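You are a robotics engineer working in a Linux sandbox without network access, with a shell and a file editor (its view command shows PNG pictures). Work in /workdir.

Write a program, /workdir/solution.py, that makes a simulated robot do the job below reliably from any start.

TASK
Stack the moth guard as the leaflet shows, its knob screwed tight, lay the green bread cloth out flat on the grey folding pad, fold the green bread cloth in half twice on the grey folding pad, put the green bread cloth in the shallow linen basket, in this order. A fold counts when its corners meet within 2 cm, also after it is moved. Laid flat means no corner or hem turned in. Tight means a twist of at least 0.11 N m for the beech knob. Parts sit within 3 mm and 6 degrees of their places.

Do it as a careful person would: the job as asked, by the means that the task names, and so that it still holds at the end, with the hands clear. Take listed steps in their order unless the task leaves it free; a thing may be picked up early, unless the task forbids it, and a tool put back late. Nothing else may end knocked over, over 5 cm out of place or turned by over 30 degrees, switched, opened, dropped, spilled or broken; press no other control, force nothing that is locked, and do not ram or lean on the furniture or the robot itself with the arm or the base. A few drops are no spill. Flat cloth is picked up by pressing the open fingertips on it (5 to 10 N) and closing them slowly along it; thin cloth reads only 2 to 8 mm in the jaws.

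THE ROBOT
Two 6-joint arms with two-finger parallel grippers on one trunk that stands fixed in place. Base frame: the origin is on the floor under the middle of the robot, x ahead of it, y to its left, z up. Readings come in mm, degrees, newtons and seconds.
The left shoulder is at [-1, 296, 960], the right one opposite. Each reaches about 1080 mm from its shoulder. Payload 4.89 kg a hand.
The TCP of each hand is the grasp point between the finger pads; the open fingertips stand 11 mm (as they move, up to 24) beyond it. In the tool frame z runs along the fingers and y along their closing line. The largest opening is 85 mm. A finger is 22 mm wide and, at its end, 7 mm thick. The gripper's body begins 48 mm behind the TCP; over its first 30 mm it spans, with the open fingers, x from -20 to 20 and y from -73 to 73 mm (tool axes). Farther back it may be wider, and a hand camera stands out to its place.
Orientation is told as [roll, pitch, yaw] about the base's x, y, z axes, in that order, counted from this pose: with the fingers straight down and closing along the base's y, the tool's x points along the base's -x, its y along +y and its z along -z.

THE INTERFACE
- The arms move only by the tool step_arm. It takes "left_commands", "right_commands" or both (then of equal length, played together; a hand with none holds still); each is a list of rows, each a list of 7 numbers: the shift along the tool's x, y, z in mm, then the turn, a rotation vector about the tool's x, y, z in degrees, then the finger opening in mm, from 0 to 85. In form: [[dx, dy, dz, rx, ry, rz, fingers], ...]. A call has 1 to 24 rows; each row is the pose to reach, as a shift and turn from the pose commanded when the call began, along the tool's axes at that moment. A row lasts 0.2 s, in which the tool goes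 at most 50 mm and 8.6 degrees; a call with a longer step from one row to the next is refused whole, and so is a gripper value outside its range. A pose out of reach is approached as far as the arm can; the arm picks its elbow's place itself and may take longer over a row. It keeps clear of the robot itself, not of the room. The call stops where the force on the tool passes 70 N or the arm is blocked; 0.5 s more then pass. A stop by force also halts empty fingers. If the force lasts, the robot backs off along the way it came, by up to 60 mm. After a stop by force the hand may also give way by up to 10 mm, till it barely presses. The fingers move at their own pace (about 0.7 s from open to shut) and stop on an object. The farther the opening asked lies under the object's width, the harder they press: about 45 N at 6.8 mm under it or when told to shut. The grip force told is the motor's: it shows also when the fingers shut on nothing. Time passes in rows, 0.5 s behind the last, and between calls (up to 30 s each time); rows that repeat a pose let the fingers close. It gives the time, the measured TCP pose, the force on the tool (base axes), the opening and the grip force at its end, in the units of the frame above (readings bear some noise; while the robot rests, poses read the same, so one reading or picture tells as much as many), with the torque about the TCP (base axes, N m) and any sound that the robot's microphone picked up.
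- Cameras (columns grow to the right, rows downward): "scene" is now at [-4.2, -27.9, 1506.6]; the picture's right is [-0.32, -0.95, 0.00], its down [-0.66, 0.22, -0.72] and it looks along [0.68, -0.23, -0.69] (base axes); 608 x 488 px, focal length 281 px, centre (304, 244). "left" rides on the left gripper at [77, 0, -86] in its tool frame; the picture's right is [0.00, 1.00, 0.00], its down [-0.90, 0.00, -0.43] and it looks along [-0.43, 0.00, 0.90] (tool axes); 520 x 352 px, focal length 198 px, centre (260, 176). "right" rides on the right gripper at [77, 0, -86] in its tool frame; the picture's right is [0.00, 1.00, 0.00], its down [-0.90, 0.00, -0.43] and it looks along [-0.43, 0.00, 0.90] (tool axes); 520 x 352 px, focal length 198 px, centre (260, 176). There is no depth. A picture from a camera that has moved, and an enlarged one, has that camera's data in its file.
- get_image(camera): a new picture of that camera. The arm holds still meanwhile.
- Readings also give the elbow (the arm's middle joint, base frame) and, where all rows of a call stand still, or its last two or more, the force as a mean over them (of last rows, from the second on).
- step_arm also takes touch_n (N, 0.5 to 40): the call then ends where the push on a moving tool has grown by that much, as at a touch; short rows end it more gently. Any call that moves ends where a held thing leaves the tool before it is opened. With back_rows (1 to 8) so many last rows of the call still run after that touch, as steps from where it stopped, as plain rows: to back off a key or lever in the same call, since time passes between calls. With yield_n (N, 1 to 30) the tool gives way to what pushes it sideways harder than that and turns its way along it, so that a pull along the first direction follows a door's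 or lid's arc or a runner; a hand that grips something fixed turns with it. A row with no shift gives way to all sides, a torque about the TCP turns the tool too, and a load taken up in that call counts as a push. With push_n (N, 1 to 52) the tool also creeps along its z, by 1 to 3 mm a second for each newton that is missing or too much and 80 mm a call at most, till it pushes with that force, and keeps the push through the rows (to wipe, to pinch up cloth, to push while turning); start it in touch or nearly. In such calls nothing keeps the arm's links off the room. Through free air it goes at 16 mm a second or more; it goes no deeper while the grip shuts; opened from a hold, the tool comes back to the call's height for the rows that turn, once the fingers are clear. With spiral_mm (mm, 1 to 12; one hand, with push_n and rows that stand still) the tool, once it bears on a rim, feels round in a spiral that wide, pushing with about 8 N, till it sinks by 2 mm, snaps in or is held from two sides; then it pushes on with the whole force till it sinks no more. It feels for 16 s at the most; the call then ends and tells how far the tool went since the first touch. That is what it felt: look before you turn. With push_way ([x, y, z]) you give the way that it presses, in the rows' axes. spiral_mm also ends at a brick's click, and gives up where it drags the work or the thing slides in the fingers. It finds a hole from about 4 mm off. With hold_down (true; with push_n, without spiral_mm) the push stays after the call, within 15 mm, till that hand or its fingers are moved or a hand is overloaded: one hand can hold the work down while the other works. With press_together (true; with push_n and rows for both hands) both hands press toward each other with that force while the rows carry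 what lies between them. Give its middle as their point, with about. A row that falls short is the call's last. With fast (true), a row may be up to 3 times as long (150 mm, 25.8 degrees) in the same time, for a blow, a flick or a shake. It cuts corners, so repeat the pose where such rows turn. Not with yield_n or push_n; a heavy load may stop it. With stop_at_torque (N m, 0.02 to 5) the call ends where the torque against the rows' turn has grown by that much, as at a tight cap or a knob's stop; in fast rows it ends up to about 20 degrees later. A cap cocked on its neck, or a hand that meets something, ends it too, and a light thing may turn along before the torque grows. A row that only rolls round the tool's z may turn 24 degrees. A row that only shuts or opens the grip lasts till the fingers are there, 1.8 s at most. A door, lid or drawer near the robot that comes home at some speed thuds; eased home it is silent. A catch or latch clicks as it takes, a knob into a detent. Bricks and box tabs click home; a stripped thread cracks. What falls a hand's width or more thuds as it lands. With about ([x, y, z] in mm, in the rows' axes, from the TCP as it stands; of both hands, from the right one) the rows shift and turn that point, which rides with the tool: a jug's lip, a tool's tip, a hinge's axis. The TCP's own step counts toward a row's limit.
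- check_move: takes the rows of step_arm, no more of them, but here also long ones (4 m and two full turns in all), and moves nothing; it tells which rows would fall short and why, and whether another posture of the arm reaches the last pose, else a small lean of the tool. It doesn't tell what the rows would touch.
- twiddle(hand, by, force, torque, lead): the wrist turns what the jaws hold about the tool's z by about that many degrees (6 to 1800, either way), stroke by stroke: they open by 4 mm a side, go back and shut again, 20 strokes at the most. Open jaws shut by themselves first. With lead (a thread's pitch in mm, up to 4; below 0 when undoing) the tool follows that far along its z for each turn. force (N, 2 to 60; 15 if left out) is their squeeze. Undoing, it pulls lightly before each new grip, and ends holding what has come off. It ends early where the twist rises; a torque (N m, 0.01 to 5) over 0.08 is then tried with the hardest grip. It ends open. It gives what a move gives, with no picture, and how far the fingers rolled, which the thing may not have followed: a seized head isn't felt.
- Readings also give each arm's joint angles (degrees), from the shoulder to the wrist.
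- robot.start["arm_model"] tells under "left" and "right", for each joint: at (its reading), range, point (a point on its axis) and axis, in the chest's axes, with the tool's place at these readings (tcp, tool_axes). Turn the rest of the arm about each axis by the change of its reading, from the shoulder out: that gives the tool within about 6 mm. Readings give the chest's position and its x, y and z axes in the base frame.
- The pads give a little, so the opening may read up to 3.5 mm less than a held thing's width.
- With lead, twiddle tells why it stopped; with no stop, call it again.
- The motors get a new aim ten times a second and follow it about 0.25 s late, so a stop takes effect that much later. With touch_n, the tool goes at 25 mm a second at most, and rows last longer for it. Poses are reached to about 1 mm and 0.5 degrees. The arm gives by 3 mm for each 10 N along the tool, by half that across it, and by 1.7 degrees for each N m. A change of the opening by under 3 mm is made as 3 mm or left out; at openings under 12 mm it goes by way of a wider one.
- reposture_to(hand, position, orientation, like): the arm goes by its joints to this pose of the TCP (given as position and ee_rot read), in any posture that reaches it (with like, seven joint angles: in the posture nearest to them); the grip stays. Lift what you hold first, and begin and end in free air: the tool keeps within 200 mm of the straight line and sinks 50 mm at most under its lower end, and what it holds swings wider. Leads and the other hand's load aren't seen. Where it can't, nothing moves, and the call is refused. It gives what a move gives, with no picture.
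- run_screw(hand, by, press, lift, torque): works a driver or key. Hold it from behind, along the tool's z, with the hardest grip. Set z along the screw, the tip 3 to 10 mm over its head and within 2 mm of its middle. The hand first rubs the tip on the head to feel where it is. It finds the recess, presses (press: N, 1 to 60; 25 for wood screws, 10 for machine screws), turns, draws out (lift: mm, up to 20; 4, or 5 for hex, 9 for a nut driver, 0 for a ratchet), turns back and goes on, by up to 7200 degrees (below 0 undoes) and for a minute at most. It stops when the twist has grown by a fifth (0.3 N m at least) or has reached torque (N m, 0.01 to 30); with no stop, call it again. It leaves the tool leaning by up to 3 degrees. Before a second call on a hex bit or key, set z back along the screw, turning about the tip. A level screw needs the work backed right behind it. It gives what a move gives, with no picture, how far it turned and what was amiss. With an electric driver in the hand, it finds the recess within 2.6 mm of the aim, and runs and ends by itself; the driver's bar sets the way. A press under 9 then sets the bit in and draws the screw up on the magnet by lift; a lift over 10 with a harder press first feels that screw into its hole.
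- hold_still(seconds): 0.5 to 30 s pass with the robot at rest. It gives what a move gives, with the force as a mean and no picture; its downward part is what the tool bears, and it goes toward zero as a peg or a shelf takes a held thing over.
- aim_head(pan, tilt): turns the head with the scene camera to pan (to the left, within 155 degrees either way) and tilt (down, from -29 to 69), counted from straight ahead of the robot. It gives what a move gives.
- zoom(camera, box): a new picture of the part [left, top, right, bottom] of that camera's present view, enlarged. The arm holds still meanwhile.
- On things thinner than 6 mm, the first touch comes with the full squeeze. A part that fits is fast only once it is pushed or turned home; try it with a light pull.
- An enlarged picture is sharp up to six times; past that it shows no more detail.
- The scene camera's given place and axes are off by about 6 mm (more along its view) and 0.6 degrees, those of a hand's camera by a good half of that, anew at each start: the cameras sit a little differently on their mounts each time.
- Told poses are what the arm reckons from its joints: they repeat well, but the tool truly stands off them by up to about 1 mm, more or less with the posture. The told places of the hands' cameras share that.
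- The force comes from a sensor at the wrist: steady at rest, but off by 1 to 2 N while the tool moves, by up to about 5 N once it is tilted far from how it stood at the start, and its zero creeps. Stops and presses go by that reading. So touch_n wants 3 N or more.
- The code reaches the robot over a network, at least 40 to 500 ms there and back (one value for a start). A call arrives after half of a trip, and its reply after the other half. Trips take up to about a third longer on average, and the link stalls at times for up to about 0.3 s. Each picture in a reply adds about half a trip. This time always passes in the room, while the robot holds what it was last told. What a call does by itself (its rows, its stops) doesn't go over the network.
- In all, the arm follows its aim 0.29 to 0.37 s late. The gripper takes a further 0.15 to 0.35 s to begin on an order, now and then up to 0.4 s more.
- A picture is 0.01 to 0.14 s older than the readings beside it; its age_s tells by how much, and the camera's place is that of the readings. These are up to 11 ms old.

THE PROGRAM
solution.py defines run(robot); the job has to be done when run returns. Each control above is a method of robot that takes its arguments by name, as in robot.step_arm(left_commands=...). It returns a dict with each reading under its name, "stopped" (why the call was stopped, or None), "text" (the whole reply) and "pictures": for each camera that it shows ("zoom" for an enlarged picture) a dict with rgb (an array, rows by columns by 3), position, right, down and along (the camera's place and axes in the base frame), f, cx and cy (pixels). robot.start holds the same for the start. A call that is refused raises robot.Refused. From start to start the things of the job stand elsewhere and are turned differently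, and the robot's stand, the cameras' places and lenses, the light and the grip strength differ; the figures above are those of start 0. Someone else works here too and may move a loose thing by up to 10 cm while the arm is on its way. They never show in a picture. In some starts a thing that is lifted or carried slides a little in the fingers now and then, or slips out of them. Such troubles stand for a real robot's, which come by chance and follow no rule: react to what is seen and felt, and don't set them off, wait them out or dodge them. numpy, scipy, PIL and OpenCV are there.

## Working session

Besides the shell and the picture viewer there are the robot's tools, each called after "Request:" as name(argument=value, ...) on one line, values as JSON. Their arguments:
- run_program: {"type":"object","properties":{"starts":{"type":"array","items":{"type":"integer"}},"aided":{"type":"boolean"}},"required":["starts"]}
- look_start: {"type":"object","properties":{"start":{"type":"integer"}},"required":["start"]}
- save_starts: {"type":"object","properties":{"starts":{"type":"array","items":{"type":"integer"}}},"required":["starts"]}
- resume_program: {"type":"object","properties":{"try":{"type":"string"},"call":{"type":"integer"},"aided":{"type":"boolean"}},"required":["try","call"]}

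Start 0 reads:
time_s: 0.0
left_position: [560.3, 22.1, 1033.0]
left_ee_rot: [0.1, 0.0, 0.0]
left_wrist_force: [0.0, 0.0, 0.0]
left_moment: [0.0, 0.0, 0.0]
left_grip_width: 85.2
left_grip_force: 0.1
left_joint angles: [26.4, 19.6, 0.0, 83.0, 102.5, 90.0, 26.4]
left_elbow: [185.0, 350.0, 1359.9]
right_position: [458.4, -416.7, 1093.7]
right_ee_rot: [0.0, -0.1, 0.0]
right_wrist_force: [0.0, 0.0, 0.0]
right_moment: [0.0, 0.0, 0.0]
right_grip_width: 85.2
right_grip_force: 0.1
right_joint angles: [-19.2, -15.8, 0.0, 110.7, 95.0, 90.0, -19.2]
right_elbow: [-47.1, -375.0, 1369.0]
chest position: [0.0, 0.1, 960.0]
chest axes: [[1.0, 0.0, 0.0], [0.0, 1.0, 0.0], [0.0, 0.0, 1.0]]
head pan, tilt: [-18.9, 43.9]
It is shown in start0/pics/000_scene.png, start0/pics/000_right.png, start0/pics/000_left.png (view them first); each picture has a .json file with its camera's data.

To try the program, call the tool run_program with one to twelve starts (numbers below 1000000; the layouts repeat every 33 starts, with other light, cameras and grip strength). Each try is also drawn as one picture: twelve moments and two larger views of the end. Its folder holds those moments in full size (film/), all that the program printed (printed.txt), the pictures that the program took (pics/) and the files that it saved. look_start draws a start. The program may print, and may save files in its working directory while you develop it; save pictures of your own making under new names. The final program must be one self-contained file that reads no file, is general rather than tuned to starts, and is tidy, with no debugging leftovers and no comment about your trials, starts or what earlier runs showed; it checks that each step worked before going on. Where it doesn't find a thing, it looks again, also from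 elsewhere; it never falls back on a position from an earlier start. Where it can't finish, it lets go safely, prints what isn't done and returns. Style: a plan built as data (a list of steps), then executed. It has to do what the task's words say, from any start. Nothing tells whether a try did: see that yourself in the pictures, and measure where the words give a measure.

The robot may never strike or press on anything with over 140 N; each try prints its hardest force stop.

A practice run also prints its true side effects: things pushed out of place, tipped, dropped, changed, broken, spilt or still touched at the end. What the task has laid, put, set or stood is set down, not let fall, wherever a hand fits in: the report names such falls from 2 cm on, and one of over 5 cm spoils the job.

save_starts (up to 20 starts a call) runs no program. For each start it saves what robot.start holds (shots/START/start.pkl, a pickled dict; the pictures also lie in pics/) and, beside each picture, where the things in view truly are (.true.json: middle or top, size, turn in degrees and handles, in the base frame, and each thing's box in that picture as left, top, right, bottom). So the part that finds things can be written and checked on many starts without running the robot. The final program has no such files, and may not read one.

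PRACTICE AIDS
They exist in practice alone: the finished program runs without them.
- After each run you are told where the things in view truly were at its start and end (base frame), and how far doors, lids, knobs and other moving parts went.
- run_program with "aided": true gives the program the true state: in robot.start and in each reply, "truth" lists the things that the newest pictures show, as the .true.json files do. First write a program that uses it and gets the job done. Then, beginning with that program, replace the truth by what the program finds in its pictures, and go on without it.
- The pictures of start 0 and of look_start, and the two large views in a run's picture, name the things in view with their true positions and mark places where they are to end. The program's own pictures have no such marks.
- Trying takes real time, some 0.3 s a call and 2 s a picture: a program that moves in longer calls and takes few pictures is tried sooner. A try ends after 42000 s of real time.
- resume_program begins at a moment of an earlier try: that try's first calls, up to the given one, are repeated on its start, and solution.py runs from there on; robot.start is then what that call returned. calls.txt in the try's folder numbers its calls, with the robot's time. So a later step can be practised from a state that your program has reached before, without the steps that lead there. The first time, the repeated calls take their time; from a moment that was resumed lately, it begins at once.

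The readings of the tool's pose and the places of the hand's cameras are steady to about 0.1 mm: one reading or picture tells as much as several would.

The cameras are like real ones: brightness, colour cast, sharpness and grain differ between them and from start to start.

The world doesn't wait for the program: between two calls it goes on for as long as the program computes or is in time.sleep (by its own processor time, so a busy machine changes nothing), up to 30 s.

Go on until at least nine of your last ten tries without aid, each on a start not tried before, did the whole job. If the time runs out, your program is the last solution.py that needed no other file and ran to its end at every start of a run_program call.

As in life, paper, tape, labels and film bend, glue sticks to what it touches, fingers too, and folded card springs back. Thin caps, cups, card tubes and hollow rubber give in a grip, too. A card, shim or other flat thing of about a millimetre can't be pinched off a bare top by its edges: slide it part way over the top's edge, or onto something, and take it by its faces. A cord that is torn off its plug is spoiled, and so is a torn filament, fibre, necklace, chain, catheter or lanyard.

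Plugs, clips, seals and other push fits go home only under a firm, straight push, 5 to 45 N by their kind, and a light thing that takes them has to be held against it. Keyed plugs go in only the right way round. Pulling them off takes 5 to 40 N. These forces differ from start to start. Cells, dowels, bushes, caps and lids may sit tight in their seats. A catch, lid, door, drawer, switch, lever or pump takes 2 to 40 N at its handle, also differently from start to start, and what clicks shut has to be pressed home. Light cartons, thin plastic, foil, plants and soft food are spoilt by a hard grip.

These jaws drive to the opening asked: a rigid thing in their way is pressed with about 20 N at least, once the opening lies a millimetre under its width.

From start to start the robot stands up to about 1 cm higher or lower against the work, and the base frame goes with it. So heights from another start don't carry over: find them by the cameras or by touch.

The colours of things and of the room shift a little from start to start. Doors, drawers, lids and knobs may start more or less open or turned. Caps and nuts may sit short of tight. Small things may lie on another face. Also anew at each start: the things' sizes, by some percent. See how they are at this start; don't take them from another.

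```bash
cd /workdir; ls -laR . | head -50; cat start0/pics/*.json; nproc; free -g; python3 -V
```

```text
.:
total 16
drwxr-xr-x  4 agent agent 4096 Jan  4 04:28 .
drwxr-xr-x 22 root  root  4096 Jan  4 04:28 ..
drwxr-xr-x  2 agent agent 4096 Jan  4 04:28 pics
drwxr-xr-x  3 agent agent 4096 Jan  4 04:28 start0

./pics:
total 8
drwxr-xr-x 2 agent agent 4096 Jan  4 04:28 .
drwxr-xr-x 4 agent agent 4096 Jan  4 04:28 ..

./start0:
total 12
drwxr-xr-x 3 agent agent 4096 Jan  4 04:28 .
drwxr-xr-x 4 agent agent 4096 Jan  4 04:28 ..
drwxr-xr-x 2 agent agent 4096 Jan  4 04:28 pics

./start0/pics:
total 1036
drwxr-xr-x 2 agent agent   4096 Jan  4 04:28 .
drwxr-xr-x 3 agent agent   4096 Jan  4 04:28 ..
-rw-r--r-- 1 agent agent    191 Jan  1  1970 000_left.json
-rw-r--r-- 1 agent agent 257753 Jan  1  1970 000_left.png
-rw-r--r-- 1 agent agent    190 Jan  1  1970 000_right.json
-rw-r--r-- 1 agent agent 270681 Jan  1  1970 000_right.png
-rw-r--r-- 1 agent agent    193 Jan  1  1970 000_scene.json
-rw-r--r-- 1 agent agent 506208 Jan  1  1970 000_scene.png
{"position": [482.8, 22.9, 1119.2], "right": [0.001, 1.0, 0.0011], "down": [0.9029, -0.0013, 0.4297], "along": [0.4297, 0.0005, -0.9029], "f": 197.8, "cx": 260.0, "cy": 176.0, "age_s": 0.125}{"position": [382.4, -416.9, 1178.6], "right": [0.0009, 1.0, 0.0005], "down": [0.9021, -0.001, 0.4316], "along": [0.4316, 0.0, -0.9021], "f": 197.8, "cx": 260.0, "cy": 176.0, "age_s": 0.135}{"position": [-4.2, -27.9, 1506.6], "right": [-0.3233, -0.9463, 0.0], "down": [-0.6557, 0.224, -0.721], "along": [0.6823, -0.2331, -0.6929], "f": 281.0, "cx": 304.0, "cy": 244.0, "age_s": 0.13}2
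               total        used        free      shared  buff/cache   available
Mem:               3           0           3           0           0           3
Swap:              0           0           0
Python 3.13.15
```

View /workdir/start0/pics/000_scene.png

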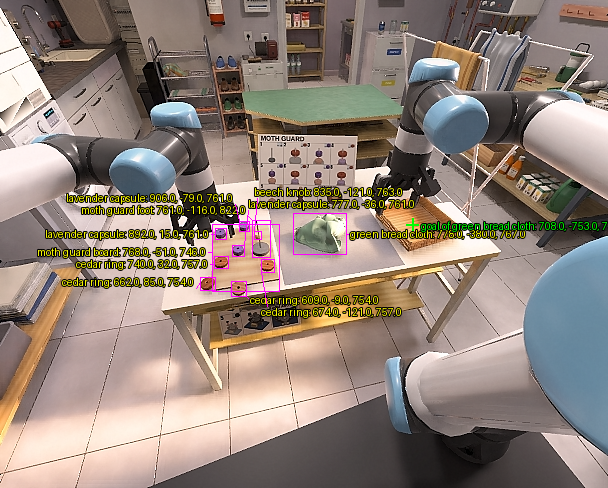

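View /workdir/start0/pics/000_right.png

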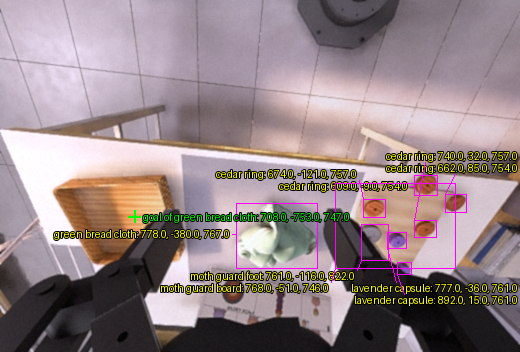

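View /workdir/start0/pics/000_left.png

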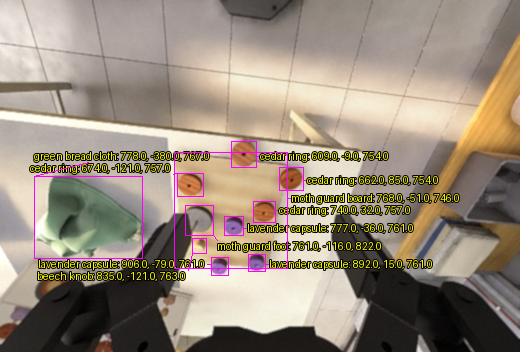

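Request:
save_starts(starts=[0,1,2,3,4,5,6,7,8,9,10,11,12,13,14,15,16,17,18,19])

```text
shots/0: start.pkl, pics/000_scene.true.json, pics/000_right.true.json, pics/000_left.true.json
shots/1: start.pkl, pics/000_scene.true.json, pics/000_right.true.json, pics/000_left.true.json
shots/2: start.pkl, pics/000_scene.true.json, pics/000_right.true.json, pics/000_left.true.json
shots/3: start.pkl, pics/000_scene.true.json, pics/000_right.true.json, pics/000_left.true.json
shots/4: start.pkl, pics/000_scene.true.json, pics/000_right.true.json, pics/000_left.true.json
shots/5: start.pkl, pics/000_scene.true.json, pics/000_right.true.json, pics/000_left.true.json
shots/6: start.pkl, pics/000_scene.true.json, pics/000_right.true.json, pics/000_left.true.json
shots/7: start.pkl, pics/000_scene.true.json, pics/000_right.true.json, pics/000_left.true.json
shots/8: start.pkl, pics/000_scene.true.json, pics/000_right.true.json, pics/000_left.true.json
shots/9: start.pkl, pics/000_scene.true.json, pics/000_right.true.json, pics/000_left.true.json
shots/10: start.pkl, pics/000_scene.true.json, pics/000_right.true.json, pics/000_left.true.json
shots/11: start.pkl, pics/000_scene.true.json, pics/000_right.true.json, pics/000_left.true.json
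shots/12: start.pkl, pics/000_scene.true.json, pics/000_right.true.json, pics/000_left.true.json
shots/13: start.pkl, pics/000_scene.true.json, pics/000_right.true.json, pics/000_left.true.json
shots/14: start.pkl, pics/000_scene.true.json, pics/000_right.true.json, pics/000_left.true.json
shots/15: start.pkl, pics/000_scene.true.json, pics/000_right.true.json, pics/000_left.true.json
shots/16: start.pkl, pics/000_scene.true.json, pics/000_right.true.json, pics/000_left.true.json
shots/17: start.pkl, pics/000_scene.true.json, pics/000_right.true.json, pics/000_left.true.json
shots/18: start.pkl, pics/000_scene.true.json, pics/000_right.true.json, pics/000_left.true.json
shots/19: start.pkl, pics/000_scene.true.json, pics/000_right.true.json, pics/000_left.true.json
```

Request:
look_start(start=1)

```text
time_s: 0.0
left_position: [551.9, 99.0, 1051.7]
left_ee_rot: [0.0, 0.0, 0.0]
left_wrist_force: [0.0, 0.0, 0.0]
left_moment: [0.0, 0.0, 0.0]
left_grip_width: 85.2
left_grip_force: 0.1
left_joint angles: [19.9, 12.0, 0.0, 90.1, 102.1, 90.0, 19.9]
left_elbow: [141.1, 382.8, 1376.0]
right_position: [517.5, -376.0, 1095.2]
right_ee_rot: [0.0, 0.0, 0.0]
right_wrist_force: [0.0, 0.0, 0.0]
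right_moment: [0.0, 0.0, 0.0]
right_grip_width: 85.2
right_grip_force: 0.1
right_joint angles: [-11.5, -6.7, 0.0, 103.3, 96.6, 90.0, -11.5]
right_elbow: [12.9, -403.0, 1382.1]
chest position: [-0.0, -0.0, 960.1]
chest axes: [[1.0, -0.0001, 0.0], [0.0001, 1.0, 0.0], [0.0, 0.0, 1.0]]
head pan, tilt: [-15.9, 43.9]
pictures: runs/002_start1/pics/000_scene.png, runs/002_start1/pics/000_right.png, runs/002_start1/pics/000_left.png
```

```bash
cd /workdir; ls -R shots/0 runs; cat shots/0/pics/000_scene.true.json; python3 -c "
import pickle
d=pickle.load(open('shots/0/start.pkl','rb'))
for k,v in d.items():
    if k=='pictures':
        for c,p in v.items(): print(c,{a:(b.shape if hasattr(b,'shape') else b) for a,b in p.items()})
    else: print(k,repr(v))
"; pip list 2>/dev/null
```

```text
runs:
002_start1

runs/002_start1:
pics

runs/002_start1/pics:
000_left.json
000_left.png
000_right.json
000_right.png
000_scene.json
000_scene.png

shots/0:
pics
start.pkl

shots/0/pics:
000_left.json
000_left.png
000_left.true.json
000_right.json
000_right.png
000_right.true.json
000_scene.json
000_scene.png
000_scene.true.json
{"time_s": 0.0, "things": [{"name": "moth guard foot", "centre": [761.0, -116.0, 822.0], "size": [65.0, 65.0, 142.0], "yaw": -96.0, "tilt": 0, "foot_top_z": [751.0, 893.0], "box": [252, 220, 270, 257]}, {"name": "cedar ring", "centre": [662.0, 85.0, 754.0], "size": [48.0, 48.0, 13.0], "yaw": 116.0, "tilt": 15, "foot_top_z": [739.0, 769.0], "box": [200, 277, 215, 290]}, {"name": "lavender capsule", "centre": [777.0, -36.0, 761.0], "size": [40.0, 40.0, 21.0], "yaw": -61.0, "tilt": 0, "foot_top_z": [751.0, 772.0], "box": [232, 245, 244, 256]}, {"name": "cedar ring", "centre": [609.0, -9.0, 754.0], "size": [48.0, 48.0, 13.0], "yaw": -119.0, "tilt": 14, "foot_top_z": [740.0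, 768.0], "box": [231, 281, 246, 296]}, {"name": "lavender capsule", "centre": [892.0, 15.0, 761.0], "size": [40.0, 40.0, 21.0], "yaw": -96.0, "tilt": 0, "foot_top_z": [751.0, 772.0], "box": [215, 228, 226, 239]}, {"name": "cedar ring", "centre": [740.0, 32.0, 757.0], "size": [48.0, 48.0, 13.0], "yaw": -96.0, "tilt": 0, "foot_top_z": [751.0, 764.0], "box": [214, 256, 228, 268]}, {"name": "lavender capsule", "centre": [906.0, -79.0, 761.0], "size": [40.0, 40.0, 21.0], "yaw": -84.0, "tilt": 0, "foot_top_z": [751.0, 772.0], "box": [239, 221, 249, 231]}, {"name": "cedar ring", "centre": [674.0, -121.0, 757.0], "size": [48.0, 48.0, 13.0], "yaw": 64.0, "tilt": 0, "foot_top_z": [751.0, 764.0], "box": [261, 259, 274, 272]}, {"name": "beech knob", "centre": [835.0, -121.0, 763.0], "size": [29.0, 29.0, 24.0], "yaw": -119.0, "tilt": 0, "foot_top_z": [751.0, 774.0], "box": [254, 231, 261, 239]}, {"name": "green bread cloth", "centre": [778.0, -380.0, 767.0], "corners": [[783.0, -251.0, 750.0], [651.0, -382.0, 766.0], [798.0, -479.0, 759.0], [874.0, -388.0, 757.0]], "top_z": 819.0, "own_corners": [[874.0, -388.0, 757.0], [796.0, -458.0, 743.0], [716.0, -422.0, 754.0], [815.0, -299.0, 773.0]], "lies_open": 0.22, "box": [293, 213, 346, 254]}, {"name": "grey folding pad", "top": [775.0, -399.0, 742.0], "size": [440.0, 440.0], "yaw": -96.0}, {"name": "basket", "top": [708.0, -753.0, 747.0], "size": [233.0, 233.0], "yaw": -87.0}, {"name": "moth guard board", "centre": [768.0, -51.0, 746.0], "size": [224.0, 297.0, 9.0], "yaw": -96.0, "tilt": 0, "foot_top_z": [742.0, 751.0], "box": [212, 224, 279, 291]}]}stopped None
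text 'time_s: 0.0\nleft_position: [560.3, 22.1, 1033.0]\nleft_ee_rot: [0.1, 0.0, 0.0]\nleft_wrist_force: [0.0, 0.0, 0.0]\nleft_moment: [0.0, 0.0, 0.0]\nleft_grip_width: 85.2\nleft_grip_force: 0.1\nleft_joint angles: [26.4, 19.6, 0.0, 83.0, 102.5, 90.0, 26.4]\nleft_elbow: [185.0, 350.0, 1359.9]\nright_position: [458.4, -416.7, 1093.7]\nright_ee_rot: [0.0, -0.1, 0.0]\nright_wrist_force: [0.0, 0.0, 0.0]\nright_moment: [0.0, 0.0, 0.0]\nright_grip_width: 85.2\nright_grip_force: 0.1\nright_joint angles: [-19.2, -15.8, 0.0, 110.7, 95.0, 90.0, -19.2]\nright_elbow: [-47.1, -375.0, 1369.0]\nchest position: [0.0, 0.1, 960.0]\nchest axes: [[1.0, 0.0, 0.0], [0.0, 1.0, 0.0], [0.0, 0.0, 1.0]]\nhead pan, tilt: [-18.9, 43.9]'
time_s 0.0
left_position [560.3, 22.1, 1033.0]
left_ee_rot [0.1, 0.0, 0.0]
left_wrist_force [0.0, 0.0, 0.0]
left_moment [0.0, 0.0, 0.0]
left_grip_width 85.2
left_grip_force 0.1
left_joint angles [26.4, 19.6, 0.0, 83.0, 102.5, 90.0, 26.4]
left_elbow [185.0, 350.0, 1359.9]
right_position [458.4, -416.7, 1093.7]
right_ee_rot [0.0, -0.1, 0.0]
right_wrist_force [0.0, 0.0, 0.0]
right_moment [0.0, 0.0, 0.0]
right_grip_width 85.2
right_grip_force 0.1
right_joint angles [-19.2, -15.8, 0.0, 110.7, 95.0, 90.0, -19.2]
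right_elbow [-47.1, -375.0, 1369.0]
chest position [0.0, 0.1, 960.0]
chest axes [[1.0, 0.0, 0.0], [0.0, 1.0, 0.0], [0.0, 0.0, 1.0]]
head pan, tilt [-18.9, 43.9]
scene {'position': (3,), 'right': (3,), 'down': (3,), 'along': (3,), 'f': 281.0, 'cx': 304.0, 'cy': 244.0, 'age_s': 0.13, 'rgb': (488, 608, 3)}
right {'position': (3,), 'right': (3,), 'down': (3,), 'along': (3,), 'f': 197.8, 'cx': 260.0, 'cy': 176.0, 'age_s': 0.135, 'rgb': (352, 520, 3)}
left {'position': (3,), 'right': (3,), 'down': (3,), 'along': (3,), 'f': 197.8, 'cx': 260.0, 'cy': 176.0, 'age_s': 0.125, 'rgb': (352, 520, 3)}
arm_model {'left': {'at': [26.4, 19.59, 0.0, 82.97, 102.51, 90.05, 26.37], 'range': [[-170.0, 170.0], [-95.0, 112.0], [0.0, 0.0], [2.0, 164.0], [-66.0, 273.0], [-170.0, 170.0], [-175.0, 175.0]], 'point': [[60.0, 420.0, 0.0], [-1.3, 296.4, 0.0], [-1.3, 296.4, 0.0], [184.5, 350.4, 400.4], [527.2, 180.3, 315.2], [470.8, 66.5, 315.2], [560.3, 22.2, 215.1]], 'axis': [[0.0, 0.0, -1.0], [0.4446, 0.8957, 0.0], [0.0, 0.0, 0.0], [0.4446, 0.8957, 0.0], [-0.4446, -0.8957, 0.0], [0.8957, -0.4446, -0.0008], [0.0003, -0.0011, 1.0]], 'slides': [False, False, False, False, False, False, False], 'tcp': [560.3, 22.3, 73.0], 'tool_axes': [[-1.0, 0.0004, 0.0003], [0.0004, 1.0, 0.0011], [-0.0003, 0.0011, -1.0]]}, 'right': {'at': [-19.19, -15.75, 0.0, 110.66, 94.97, 89.97, -19.16], 'range': [[-170.0, 170.0], [-95.0, 112.0], [0.0, 0.0], [2.0, 164.0], [-66.0, 273.0], [-170.0, 170.0], [-175.0, 175.0]], 'point': [[60.0, -420.0, 0.0], [105.4, -289.7, 0.0], [105.4, -289.7, 0.0], [-46.7, -375.5, 409.0], [322.2, -503.8, 375.5], [363.9, -383.9, 375.5], [458.5, -416.7, 275.6]], 'axis': [[0.0, 0.0, 1.0], [0.3287, 0.9444, 0.0], [0.0, 0.0, 0.0], [0.3287, 0.9444, 0.0], [-0.3287, -0.9444, 0.0], [-0.9444, 0.3287, -0.0011], [0.0012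, 0.0002, -1.0]], 'slides': [False, False, False, False, False, False, False], 'tcp': [458.7, -416.7, 133.6], 'tool_axes': [[-1.0, 0.0006, -0.0012], [0.0006, 1.0, 0.0002], [0.0012, 0.0002, -1.0]]}}
```

View /workdir/runs/002_start1/pics/000_scene.png

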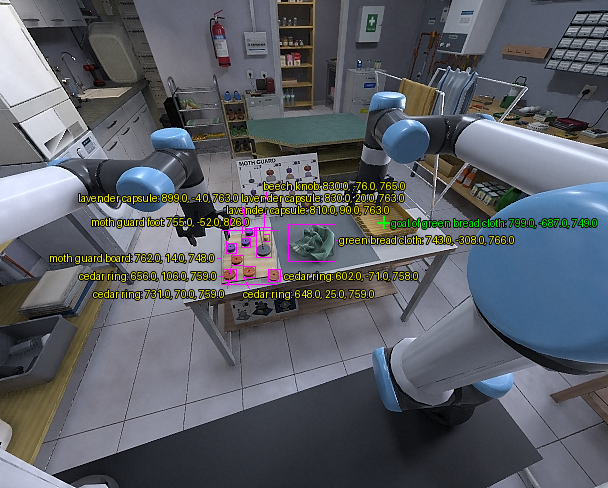

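Request:
save_starts(starts=[20,21,22,23,24,25,26,27,28,29,30,31,32])

```text
shots/20: start.pkl, pics/000_scene.true.json, pics/000_right.true.json, pics/000_left.true.json
shots/21: start.pkl, pics/000_scene.true.json, pics/000_right.true.json, pics/000_left.true.json
shots/22: start.pkl, pics/000_scene.true.json, pics/000_right.true.json, pics/000_left.true.json
shots/23: start.pkl, pics/000_scene.true.json, pics/000_right.true.json, pics/000_left.true.json
shots/24: start.pkl, pics/000_scene.true.json, pics/000_right.true.json, pics/000_left.true.json
shots/25: start.pkl, pics/000_scene.true.json, pics/000_right.true.json, pics/000_left.true.json
shots/26: start.pkl, pics/000_scene.true.json, pics/000_right.true.json, pics/000_left.true.json
shots/27: start.pkl, pics/000_scene.true.json, pics/000_right.true.json, pics/000_left.true.json
shots/28: start.pkl, pics/000_scene.true.json, pics/000_right.true.json, pics/000_left.true.json
shots/29: start.pkl, pics/000_scene.true.json, pics/000_right.true.json, pics/000_left.true.json
shots/30: start.pkl, pics/000_scene.true.json, pics/000_right.true.json, pics/000_left.true.json
shots/31: start.pkl, pics/000_scene.true.json, pics/000_right.true.json, pics/000_left.true.json
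shots/32: start.pkl, pics/000_scene.true.json, pics/000_right.true.json, pics/000_left.true.json
```

```bash
cd /workdir; python3 -c "
import numpy, scipy, cv2, PIL; print(numpy.__version__, scipy.__version__, cv2.__version__, PIL.__version__)
import importlib
for m in ['matplotlib','skimage','sklearn','torch','numba','mujoco']:
    try: importlib.import_module(m); print(m,'yes')
    except Exception as e: print(m,'no')
"; which gcc g++ cc clang; python3 - <<'E'
import json,pickle
for s in range(20):
    t=json.load(open(f'shots/{s}/pics/000_scene.true.json'))['things']
    d=pickle.load(open(f'shots/{s}/start.pkl','rb'))
    o=[]
    for x in t:
        n=x['name']
        if n in('moth guard foot','moth guard board','beech knob'): o.append(f"{n[-5:]} {[int(v) for v in x['centre']]} {[int(v) for v in x['size']]} y{x['yaw']:.0f} t{x['tilt']}")
        if n in('grey folding pad','basket'): o.append(f"{n[-4:]} {[int(v) for v in x['top']]} {x['size'][0]:.0f}x{x['size'][1]:.0f} y{x['yaw']:.0f}")
        if 'cloth' in n: o.append(f"cloth {x['lies_open']} {x['top_z']}")
    print(s,' | '.join(o), sum(x['name']=='cedar ring' for x in t), sum(x['name']=='lavender capsule' for x in t), set(x['name'] for x in t)-{'moth guard foot','moth guard board','beech knob','grey folding pad','basket','green bread cloth','cedar ring','lavender capsule'})
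E
```

```text
2.3.5 1.16.1 4.12.0 12.3.0
matplotlib no
skimage no
sklearn no
torch no
numba no
mujoco yes
0  foot [761, -116, 822] [65, 65, 142] y-96 t0 |  knob [835, -121, 763] [29, 29, 24] y-119 t0 | cloth 0.22 819.0 |  pad [775, -399, 742] 440x440 y-96 | sket [708, -753, 747] 233x233 y-87 | board [768, -51, 746] [224, 297, 9] y-96 t0 4 3 set()
1  foot [755, -52, 826] [67, 67, 147] y-96 t0 |  knob [830, -76, 765] [30, 30, 25] y-18 t0 | cloth 0.26 817.0 | sket [799, -687, 749] 248x248 y-90 | board [762, 14, 748] [228, 293, 9] y-96 t0 4 3 set()
2  foot [757, -121, 828] [69, 69, 152] y-97 t0 |  knob [865, -139, 765] [31, 31, 26] y-97 t0 | cloth 0.22 821.0 | sket [654, -794, 748] 232x232 y-97 | board [766, -51, 748] [242, 291, 9] y-97 t0 4 3 set()
3  foot [765, 62, 817] [64, 64, 140] y-87 t0 |  knob [675, 118, 759] [28, 28, 24] y-96 t0 | cloth 0.2 825.0 |  pad [824, -213, 739] 440x440 y-87 | sket [784, -616, 744] 240x240 y-72 | board [761, 129, 743] [231, 286, 8] y-87 t0 4 3 {'shallow linen basket'}
4  foot [772, -105, 817] [70, 70, 154] y-92 t0 |  knob [908, -115, 753] [31, 31, 26] y-15 t0 | cloth 0.21 825.0 |  pad [813, -378, 731] 440x440 y-89 | sket [766, -743, 737] 262x262 y-85 | board [775, -39, 736] [227, 300, 9] y-92 t0 4 3 {'shallow linen basket'}
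5  foot [779, 155, 835] [73, 73, 159] y-84 t0 |  knob [892, 162, 769] [32, 32, 27] y-84 t0 | cloth 0.23 827.0 | sket [850, -529, 752] 247x247 y-85 | board [772, 219, 752] [222, 304, 9] y-84 t0 4 3 set()
6  foot [776, -25, 818] [71, 71, 156] y-87 t0 |  knob [850, -23, 753] [31, 31, 26] y116 t0 | cloth 0.24 801.0 | sket [807, -716, 736] 245x245 y-97 | board [772, 42, 735] [228, 285, 9] y-87 t0 4 3 set()
7  foot [791, 8, 815] [67, 67, 146] y-89 t0 |  knob [932, -16, 755] [29, 29, 24] y100 t0 | cloth 0.19 819.0 | sket [781, -648, 739] 267x267 y-89 | board [790, 77, 738] [237, 307, 9] y-89 t0 4 3 {'shallow linen basket'}
8  foot [757, 58, 823] [73, 73, 159] y-77 t0 |  knob [875, 59, 757] [32, 32, 27] y-143 t0 | cloth 0.21 819.0 | sket [794, -571, 740] 257x257 y-87 | board [791, 134, 740] [238, 297, 8] y-89 t0 4 3 {'shallow linen basket'}
9  foot [792, -109, 822] [66, 66, 145] y-89 t0 |  knob [859, -135, 762] [29, 29, 24] y144 t0 | cloth 0.22 817.0 | sket [800, -755, 747] 234x234 y-98 4 3 {'shallow linen basket'}
10  foot [835, -35, 823] [73, 73, 160] y-12 t0 |  knob [923, -32, 757] [32, 32, 27] y112 t0 | cloth 0.28 810.0 |  pad [844, -309, 735] 440x440 y-86 | sket [832, -686, 740] 252x252 y-94 | board [775, 32, 739] [240, 303, 8] y-86 t0 4 3 {'shallow linen basket'}
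11  foot [804, -21, 827] [71, 71, 155] y-86 t0 |  knob [968, -34, 756] [31, 31, 26] y-100 t72 | cloth 0.36 809.0 |  pad [853, -299, 741] 440x440 y-87 | sket [782, -666, 746] 240x240 y-89 | board [800, 45, 745] [228, 290, 9] y-86 t0 4 3 {'shallow linen basket'}
12  foot [800, 90, 821] [63, 63, 139] y15 t0 |  knob [887, 79, 763] [28, 28, 23] y101 t0 | cloth 0.2 835.0 |  pad [826, -188, 743] 440x440 y-84 | sket [805, -564, 748] 268x268 y-88 | board [751, 157, 747] [227, 300, 8] y-84 t0 4 3 {'shallow linen basket'}
13  foot [784, -60, 827] [73, 73, 160] y-85 t0 |  knob [892, -55, 760] [32, 32, 27] y-85 t0 | cloth 0.23 811.0 |  pad [854, -330, 738] 440x440 y-85 | sket [812, -706, 743] 236x236 y-92 | board [778, 10, 742] [239, 290, 9] y-85 t0 4 3 {'shallow linen basket'}
14  foot [780, -43, 808] [64, 64, 140] y-91 t0 |  knob [906, -78, 750] [28, 28, 24] y163 t0 | cloth 0.24 805.0 |  pad [821, -322, 730] 440x440 y-91 | sket [769, -697, 735] 229x229 y-67 | board [780, 24, 734] [229, 302, 8] y-91 t0 4 3 set()
15  foot [753, -7, 827] [66, 66, 143] y118 t0 |  knob [915, -26, 767] [29, 29, 24] y-88 t0 | cloth 0.21 826.0 | sket [789, -651, 751] 251x251 y-88 4 3 {'shallow linen basket'}
16  foot [794, 45, 827] [65, 65, 143] y-88 t0 |  knob [719, 2, 767] [29, 29, 24] y113 t0 | cloth 0.18 837.0 | sket [818, -630, 751] 231x231 y-72 | board [792, 113, 751] [233, 290, 9] y-88 t0 4 3 {'shallow linen basket'}
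17  foot [770, -103, 823] [69, 69, 152] y-6 t0 |  knob [863, -116, 760] [31, 31, 25] y-94 t0 | cloth 0.2 831.0 |  pad [778, -385, 738] 440x440 y-94 | sket [696, -762, 744] 268x268 y-97 | board [756, -38, 743] [224, 298, 9] y-94 t0 4 3 {'shallow linen basket'}
18  foot [754, -88, 826] [66, 66, 144] y-94 t0 |  knob [878, -123, 766] [29, 29, 24] y127 t0 | cloth 0.19 830.0 | sket [708, -775, 751] 258x258 y-100 | board [759, -23, 750] [223, 286, 9] y-94 t0 4 3 set()
19  foot [802, -36, 821] [70, 70, 154] y-96 t0 |  knob [889, -82, 757] [31, 31, 26] y-9 t0 | cloth 0.22 813.0 | sket [705, -680, 740] 268x268 y-95 4 3 set()which: no gcc in (/usr/local/sbin:/usr/local/bin:/usr/sbin:/usr/bin:/sbin:/bin)
which: no g++ in (/usr/local/sbin:/usr/local/bin:/usr/sbin:/usr/bin:/sbin:/bin)
which: no cc in (/usr/local/sbin:/usr/local/bin:/usr/sbin:/usr/bin:/sbin:/bin)
which: no clang in (/usr/local/sbin:/usr/local/bin:/usr/sbin:/usr/bin:/sbin:/bin)
```

```bash
cd /workdir; mkdir -p tools view; python3 - <<'E'
import json,pickle
import numpy as np, cv2
for s in range(33):
    T={}
    L=[]
    for c in ['scene','left','right']:
        for x in json.load(open(f'shots/{s}/pics/000_{c}.true.json'))['things']:
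            k=(x['name'],tuple(x.get('centre',x.get('top'))))
            if k not in T: T[k]=x
    print('---',s)
    for k,x in sorted(T.items()):
        n=x['name']
        if s>=20 and n in('moth guard foot','moth guard board','grey folding pad','basket'): print('  ',n,k[1],x['size'],x['yaw'],x.get('tilt'))
        elif x.get('tilt',0)>0: print('   TILT',n,k[1],x['size'],x['yaw'],x.get('tilt'))
        elif n=='shallow linen basket' and s<8: print('  ',x)
ims=[]
for s in range(12):
    d=pickle.load(open(f'shots/{s}/start.pkl','rb'))
    ims.append(cv2.resize(d['pictures']['scene']['rgb'][120:320,170:490],None,fx=1.6,fy=1.6,interpolation=cv2.INTER_CUBIC))
im=np.vstack([np.hstack(ims[i:i+3]) for i in range(0,12,3)])
cv2.imwrite('view/a.png',im[...,::-1])
E
```

```text
--- 0
   TILT cedar ring (609.0, -9.0, 754.0) [48.0, 48.0, 13.0] -119.0 14
   TILT cedar ring (662.0, 85.0, 754.0) [48.0, 48.0, 13.0] 116.0 15
--- 1
   TILT cedar ring (602.0, -71.0, 758.0) [49.0, 49.0, 14.0] -119.0 20
--- 2
   TILT cedar ring (661.0, 95.0, 756.0) [51.0, 51.0, 14.0] -42.0 14
--- 3
   TILT cedar ring (608.0, 138.0, 751.0) [47.0, 47.0, 13.0] 63.0 16
   TILT cedar ring (618.0, 2.0, 752.0) [47.0, 47.0, 13.0] -161.0 18
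   TILT cedar ring (629.0, 246.0, 752.0) [47.0, 47.0, 13.0] -79.0 17
   {'name': 'shallow linen basket', 'centre': [784.0, -616.0, 763.0], 'size': [247.0, 247.0, 47.0], 'yaw': -72.0, 'tilt': 0, 'foot_top_z': [739.0, 786.0], 'box': [372, 203, 454, 259]}
--- 4
   TILT cedar ring (672.0, 94.0, 744.0) [52.0, 52.0, 15.0] -104.0 13
   {'name': 'shallow linen basket', 'centre': [766.0, -743.0, 755.0], 'size': [271.0, 271.0, 47.0], 'yaw': -85.0, 'tilt': 0, 'foot_top_z': [731.0, 778.0], 'box': [345, 191, 425, 240]}
--- 5
   TILT cedar ring (608.0, 326.0, 761.0) [53.0, 53.0, 15.0] -2.0 14
   TILT cedar ring (614.0, 226.0, 762.0) [53.0, 53.0, 15.0] -75.0 18
   TILT cedar ring (699.0, 92.0, 762.0) [53.0, 53.0, 15.0] -172.0 16
--- 6
--- 7
   TILT cedar ring (640.0, 204.0, 747.0) [49.0, 49.0, 14.0] 149.0 16
   {'name': 'shallow linen basket', 'centre': [781.0, -648.0, 758.0], 'size': [276.0, 276.0, 48.0], 'yaw': -89.0, 'tilt': 0, 'foot_top_z': [734.0, 782.0], 'box': [372, 192, 477, 259]}
--- 8
   TILT cedar ring (630.0, 114.0, 749.0) [53.0, 53.0, 15.0] -39.0 14
--- 9
   TILT cedar ring (640.0, -63.0, 755.0) [49.0, 49.0, 14.0] -90.0 19
   TILT cedar ring (641.0, 54.0, 756.0) [49.0, 49.0, 14.0] 32.0 22
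--- 10
   TILT cedar ring (606.0, 150.0, 748.0) [54.0, 54.0, 15.0] 148.0 14
   TILT cedar ring (619.0, 32.0, 750.0) [54.0, 54.0, 15.0] -16.0 19
--- 11
   TILT beech knob (968.0, -34.0, 756.0) [31.0, 31.0, 26.0] -100.0 72
   TILT cedar ring (648.0, 53.0, 756.0) [52.0, 52.0, 15.0] 2.0 18
   TILT cedar ring (652.0, 157.0, 755.0) [52.0, 52.0, 15.0] 162.0 17
--- 12
   TILT cedar ring (597.0, 65.0, 755.0) [47.0, 47.0, 13.0] -109.0 15
--- 13
   TILT cedar ring (624.0, 1.0, 752.0) [54.0, 54.0, 15.0] -102.0 16
--- 14
--- 15
   TILT cedar ring (650.0, 166.0, 759.0) [48.0, 48.0, 13.0] 25.0 17
   TILT cedar ring (656.0, -52.0, 760.0) [48.0, 48.0, 13.0] 8.0 19
--- 16
   TILT cedar ring (634.0, -5.0, 758.0) [48.0, 48.0, 13.0] 70.0 14
--- 17
--- 18
   TILT cedar ring (594.0, -117.0, 758.0) [48.0, 48.0, 14.0] -95.0 14
   TILT cedar ring (607.0, -38.0, 759.0) [48.0, 48.0, 14.0] 158.0 18
   TILT cedar ring (611.0, 102.0, 758.0) [48.0, 48.0, 14.0] 114.0 15
--- 19
--- 20
   basket (692.0, -764.0, 743.0) [237.0, 237.0] -104.0 None
   TILT cedar ring (639.0, 140.0, 750.0) [52.0, 52.0, 14.0] -162.0 11
   moth guard board (761.0, -7.0, 742.0) [225.0, 303.0, 8.0] -96.0 0
   moth guard foot (766.0, -73.0, 823.0) [70.0, 70.0, 153.0] -105.0 0
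--- 21
   basket (812.0, -631.0, 745.0) [247.0, 247.0] -97.0 None
   moth guard board (790.0, 97.0, 744.0) [233.0, 286.0, 9.0] -84.0 0
   moth guard foot (841.0, 28.0, 821.0) [66.0, 66.0, 144.0] -167.0 0
--- 22
   basket (762.0, -681.0, 754.0) [259.0, 259.0] -89.0 None
   TILT cedar ring (618.0, 148.0, 762.0) [52.0, 52.0, 14.0] 82.0 16
   TILT cedar ring (677.0, -75.0, 763.0) [52.0, 52.0, 14.0] -89.0 16
   moth guard board (775.0, 47.0, 753.0) [225.0, 293.0, 9.0] -89.0 0
   moth guard foot (809.0, -20.0, 834.0) [70.0, 70.0, 153.0] 56.0 0
--- 23
   basket (746.0, -716.0, 752.0) [255.0, 255.0] -85.0 None
   moth guard board (789.0, 15.0, 752.0) [226.0, 309.0, 9.0] -91.0 0
   moth guard foot (787.0, -51.0, 835.0) [72.0, 72.0, 157.0] -91.0 0
--- 24
   basket (874.0, -539.0, 748.0) [235.0, 235.0] -75.0 None
   TILT lavender capsule (939.0, 147.0, 761.0) [43.0, 43.0, 22.0] -46.0 21
   moth guard board (783.0, 162.0, 747.0) [238.0, 292.0, 9.0] -84.0 0
   moth guard foot (768.0, 97.0, 828.0) [70.0, 70.0, 152.0] 138.0 0
--- 25
   basket (806.0, -679.0, 746.0) [247.0, 247.0] -92.0 None
   TILT cedar ring (831.0, 196.0, 754.0) [47.0, 47.0, 13.0] -41.0 18
   grey folding pad (844.0, -272.0, 741.0) [440.0, 440.0] -89.0 None
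   moth guard board (792.0, 72.0, 746.0) [228.0, 310.0, 9.0] -89.0 0
   moth guard foot (793.0, 6.0, 820.0) [64.0, 64.0, 139.0] -89.0 0
--- 26
   basket (726.0, -747.0, 753.0) [261.0, 261.0] -99.0 None
   TILT cedar ring (603.0, -73.0, 763.0) [50.0, 50.0, 14.0] 25.0 20
   grey folding pad (789.0, -341.0, 748.0) [440.0, 440.0] -93.0 None
   moth guard board (760.0, 11.0, 753.0) [238.0, 297.0, 9.0] -93.0 0
   moth guard foot (757.0, -59.0, 832.0) [68.0, 68.0, 149.0] -93.0 0
--- 27
   basket (809.0, -629.0, 739.0) [253.0, 253.0] -90.0 None
   TILT cedar ring (638.0, -43.0, 748.0) [52.0, 52.0, 14.0] -70.0 16
   grey folding pad (853.0, -252.0, 735.0) [440.0, 440.0] -86.0 None
   moth guard board (785.0, 89.0, 739.0) [232.0, 300.0, 8.0] -86.0 0
   moth guard foot (790.0, 21.0, 820.0) [70.0, 70.0, 153.0] -86.0 0
--- 28
   basket (809.0, -562.0, 755.0) [265.0, 265.0] -83.0 None
   TILT cedar ring (659.0, 278.0, 764.0) [52.0, 52.0, 14.0] -59.0 18
   grey folding pad (856.0, -178.0, 750.0) [440.0, 440.0] -87.0 None
   moth guard board (791.0, 164.0, 754.0) [233.0, 289.0, 8.0] -87.0 0
   moth guard foot (812.0, 92.0, 835.0) [70.0, 70.0, 154.0] -5.0 0
--- 29
   basket (868.0, -567.0, 750.0) [230.0, 230.0] -84.0 None
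   grey folding pad (865.0, -227.0, 745.0) [440.0, 440.0] -84.0 None
   moth guard board (785.0, 112.0, 749.0) [233.0, 303.0, 9.0] -84.0 0
   moth guard foot (792.0, 44.0, 825.0) [66.0, 66.0, 143.0] -84.0 0
--- 30
   basket (811.0, -690.0, 749.0) [240.0, 240.0] -83.0 None
   TILT cedar ring (609.0, 154.0, 757.0) [53.0, 53.0, 15.0] 93.0 17
   TILT cedar ring (625.0, -73.0, 758.0) [53.0, 53.0, 15.0] -65.0 17
   grey folding pad (853.0, -297.0, 743.0) [440.0, 440.0] -83.0 None
   moth guard board (770.0, 47.0, 748.0) [239.0, 294.0, 8.0] -86.0 0
   moth guard foot (775.0, -22.0, 830.0) [72.0, 72.0, 157.0] -86.0 0
--- 31
   basket (953.0, -552.0, 737.0) [233.0, 233.0] -83.0 None
   TILT cedar ring (613.0, 211.0, 746.0) [53.0, 53.0, 15.0] 130.0 15
   TILT cedar ring (634.0, 108.0, 748.0) [53.0, 53.0, 15.0] -69.0 19
   moth guard foot (800.0, 54.0, 820.0) [73.0, 73.0, 159.0] -82.0 0
--- 32
   basket (794.0, -690.0, 736.0) [246.0, 246.0] -93.0 None
   TILT cedar ring (603.0, -41.0, 744.0) [54.0, 54.0, 15.0] 7.0 14
   TILT cedar ring (629.0, 160.0, 744.0) [54.0, 54.0, 15.0] 153.0 12
   grey folding pad (817.0, -303.0, 731.0) [440.0, 440.0] -87.0 None
   moth guard foot (759.0, -25.0, 820.0) [74.0, 74.0, 161.0] -87.0 0
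```

View /workdir/view/a.png

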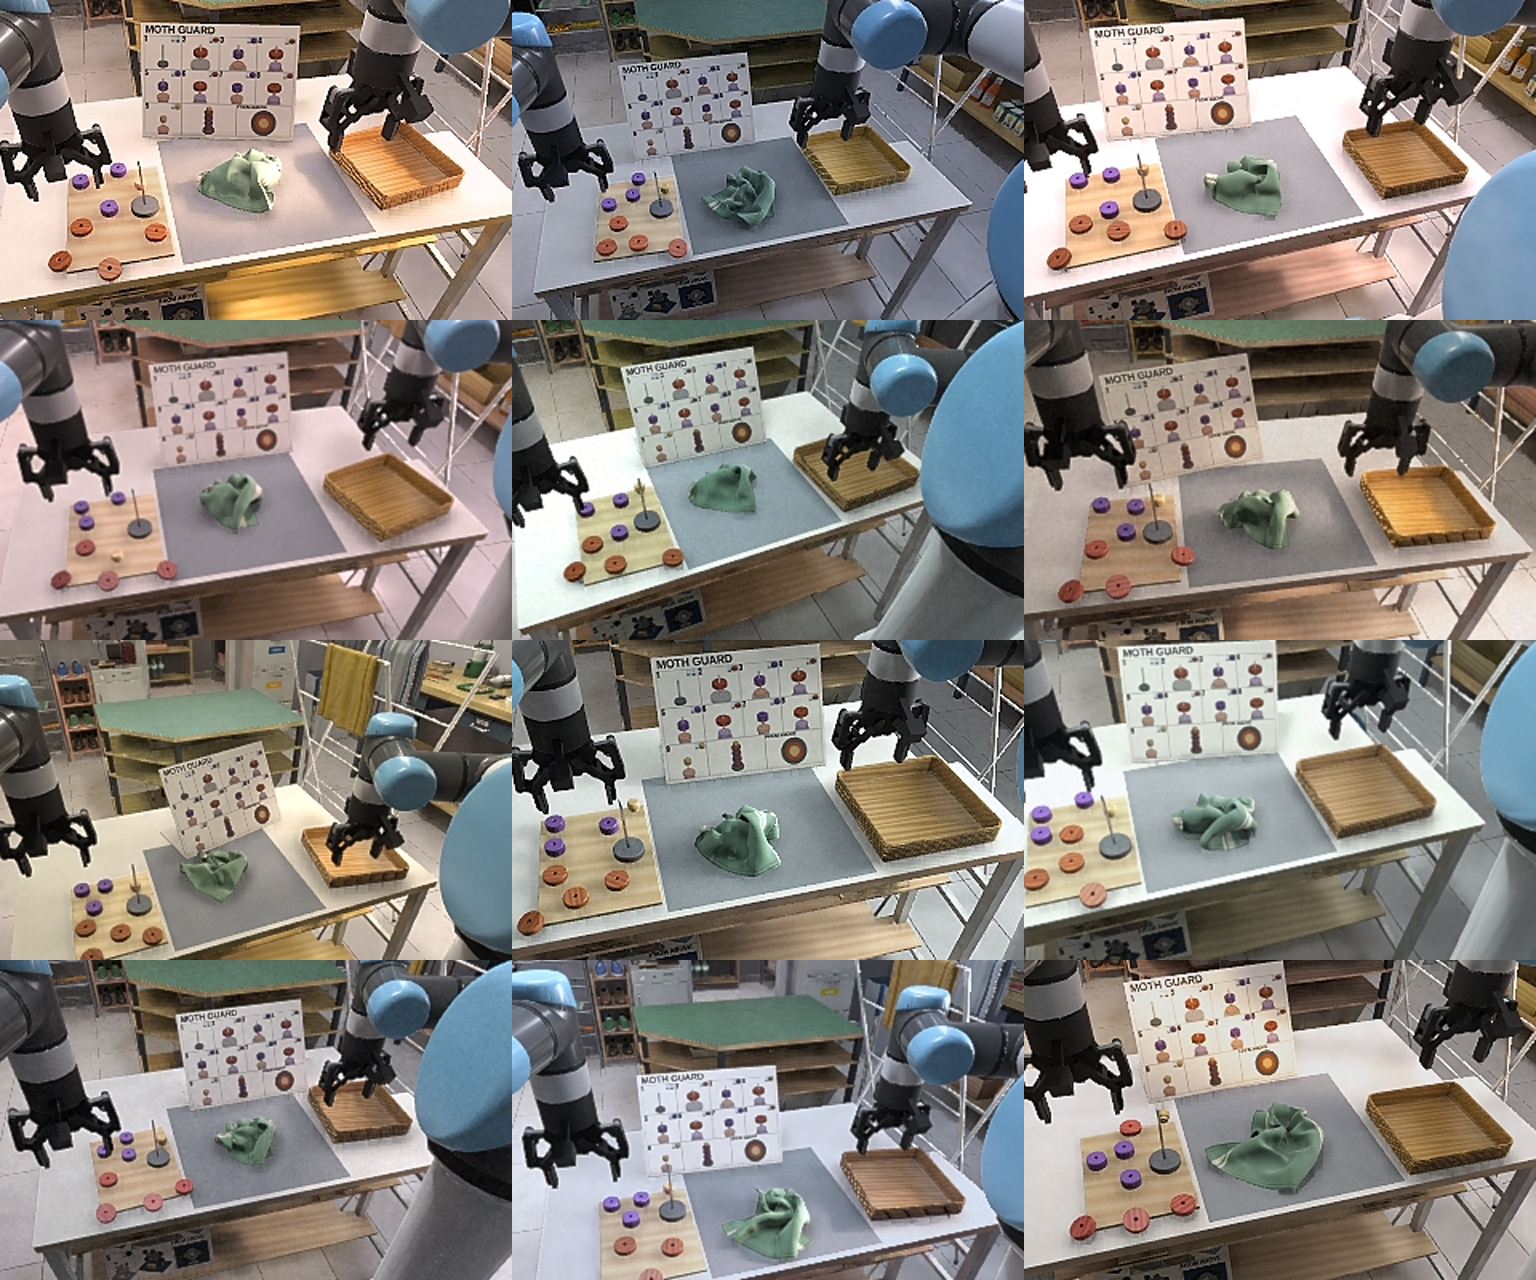

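```bash
cd /workdir; cat > solution.py <<'E'
import numpy as np, time
def proj(p, X):
    d=np.array(X,float)-p['position']
    z=d@p['along']
    return p['cx']+p['f']*(d@p['right'])/z, p['cy']+p['f']*(d@p['down'])/z
def run(robot):
    s=robot.start
    print([k for k in s])
    T={t['name']:t for t in s['truth']} if isinstance(s['truth'],list) else s['truth']
    print(s['truth'])
    p=s['pictures']['scene']
    print([m for m in dir(robot) if not m.startswith('_')])
    r=robot.zoom(camera='scene',box=[250,125,365,205])
    print(r.keys(), r['text'], {k:(v['rgb'].shape,v['f'],v['cx'],v['cy']) for k,v in r['pictures'].items()})
    r=robot.zoom(camera='scene',box=[190,210,300,300])
    r=robot.zoom(camera='scene',box=[270,195,370,275])
    r=robot.zoom(camera='left',box=[160,130,320,290])
    print({k:(v['rgb'].shape,v['f'],v['cx'],v['cy']) for k,v in r['pictures'].items()})
    r=robot.zoom(camera='right',box=[220,180,340,290])
    r=robot.step_arm(left_commands=[[0,0,-10,0,0,0,85]])
    print(r.keys(), r['text'], list(r['pictures']))
    r=robot.get_image(camera='left')
    print(r.keys(), r['text'], list(r['pictures']))
    r=robot.check_move(left_commands=[[0,0,-10,0,0,0,85],[-900,0,0,0,0,0,85]])
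    print(r.keys(), r['text'])
E
```

```text
(no output)
```

Request:
run_program(starts=[0], aided=true)

```text
start 0: the program ran to its end; ended at 3 s after 8 calls; force stops 0; side effects: none; picture: runs/004_start0/film.png
truly, at the start (base frame, mm): moth guard foot middle [761.0, -116.0, 822.0], turned -96.0 degrees; cedar ring middle [662.0, 85.0, 754.0], turned 116.0 degrees; lavender capsule middle [777.0, -36.0, 761.0], turned -61.0 degrees; cedar ring middle [609.0, -9.0, 754.0], turned -119.0 degrees; lavender capsule middle [892.0, 15.0, 761.0], turned -96.0 degrees; cedar ring middle [740.0, 32.0, 757.0], turned -96.0 degrees; lavender capsule middle [906.0, -79.0, 761.0], turned -84.0 degrees; cedar ring middle [674.0, -121.0, 757.0], turned 64.0 degrees; beech knob middle [835.0, -121.0, 763.0], turned -119.0 degrees; green bread cloth middle [778.0, -380.0, 767.0], its own corners [[874.0, -388.0, 757.0], [796.0, -458.0, 743.0], [716.0, -422.0, 754.0], [815.0, -299.0, 773.0]], 22% lying open; grey folding pad top [775.0, -399.0, 742.0], turned -96.0 degrees; basket top [708.0, -753.0, 747.0], turned -87.0 degrees; moth guard board middle [768.0, -51.0, 746.0], turned -96.0 degrees
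truly, at the end (base frame, mm): moth guard foot middle [761.0, -116.0, 822.0], turned -96.0 degrees; cedar ring middle [662.0, 85.0, 754.0], turned 116.0 degrees; lavender capsule middle [777.0, -36.0, 761.0], turned -61.0 degrees; cedar ring middle [609.0, -9.0, 754.0], turned -119.0 degrees; lavender capsule middle [892.0, 15.0, 761.0], turned -96.0 degrees; cedar ring middle [740.0, 32.0, 757.0], turned -96.0 degrees; lavender capsule middle [906.0, -79.0, 761.0], turned -84.0 degrees; cedar ring middle [674.0, -121.0, 757.0], turned 64.0 degrees; beech knob middle [835.0, -121.0, 763.0], turned -119.0 degrees; green bread cloth middle [778.0, -380.0, 767.0], its own corners [[874.0, -388.0, 757.0], [796.0, -458.0, 743.0], [716.0, -422.0, 754.0], [815.0, -299.0, 773.0]], 22% lying open; grey folding pad top [775.0, -399.0, 742.0], turned -96.0 degrees; basket top [708.0, -753.0, 747.0], turned -87.0 degrees; moth guard board middle [768.0, -51.0, 746.0], turned -96.0 degrees
0, 'foot_top_z': [751.0, 774.0]}, {'name': 'green bread cloth', 'centre': [778.0, -380.0, 767.0], 'corners': [[783.0, -251.0, 750.0], [651.0, -382.0, 766.0], [798.0, -479.0, 759.0], [874.0, -388.0, 757.0]], 'top_z': 819.0, 'own_corners': [[874.0, -388.0, 757.0], [796.0, -458.0, 743.0], [716.0, -422.0, 754.0], [815.0, -299.0, 773.0]], 'lies_open': 0.22}, {'name': 'grey folding pad', 'top': [775.0, -399.0, 742.0], 'size': [440.0, 440.0], 'yaw': -96.0}, {'name': 'basket', 'top': [708.0, -753.0, 747.0], 'size': [233.0, 233.0], 'yaw': -87.0}, {'name': 'moth guard board', 'centre': [768.0, -51.0, 746.0], 'size': [224.0, 297.0, 9.0], 'yaw': -96.0, 'tilt': 0, 'foot_top_z': [742.0, 751.0]}]
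['Refused', 'start']
dict_keys(['stopped', 'text', '5.29 times; it has an f, cx and cy of its own', 'truth', 'pictures']) 5.29 times; it has an f, cx and cy of its own {'zoom': ((488, 608, 3), 1485.5, 285.5, 661.7)}
{'zoom': ((352, 520, 3), 435.2, 304.0, 101.2)}
dict_keys(['stopped', 'text', 'time_s', 'left_position', 'left_ee_rot', 'left_wrist_force', 'left_moment', 'left_grip_width', 'left_grip_force', 'left_joint angles', 'left_elbow', 'right_position', 'right_ee_rot', 'right_wrist_force', 'right_moment', 'right_grip_width', 'right_grip_force', 'right_joint angles', 'right_elbow', "left joints allow a turn about the tool's z of", 'chest position', 'chest axes', 'head pan, tilt', 'truth', 'pictures']) time_s: 2.4
left_position: [560.2, 22.4, 1043.1]
left_ee_rot: [0.1, 0.0, 0.0]
left_wrist_force: [-0.1, 0.9, 0.0]
left_moment: [-0.14, 0.0, -0.02]
left_grip_width: 85.2
left_grip_force: 0.1
left_joint angles: [26.4, 19.3, 0.0, 81.9, 101.1, 90.0, 26.4]
left_elbow: [183.2, 350.9, 1361.0]
right_position: [458.3, -416.7, 1093.7]
right_ee_rot: [0.0, -0.1, 0.0]
right_wrist_force: [0.1, 0.2, 0.1]
right_moment: [-0.03, 0.02, 0.0]
right_grip_width: 85.2
right_grip_force: 0.0
right_joint angles: [-19.2, -15.8, 0.0, 110.7, 95.0, 90.0, -19.2]
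right_elbow: [-47.1, -375.0, 1369.0]
left joints allow a turn about the tool's z of: [200.0, -140.0]
chest position: [0.0, 0.1, 960.0]
chest axes: [[1.0, 0.0, 0.0], [0.0, 1.0, 0.0], [0.0, 0.0, 1.0]]
head pan, tilt: [-18.9, 43.9] []
dict_keys(['stopped', 'text', 'taken', 'truth', 'pictures']) taken ['left']
dict_keys(['stopped', 'text', 'left hand would fall short', 'truth', 'pictures']) left hand would fall short: row 2 (row 2: joint 3 at its end (1 is at the shoulder); short by 640.0 mm and 0.0 degrees; no clear posture reaches the last pose from here)
```

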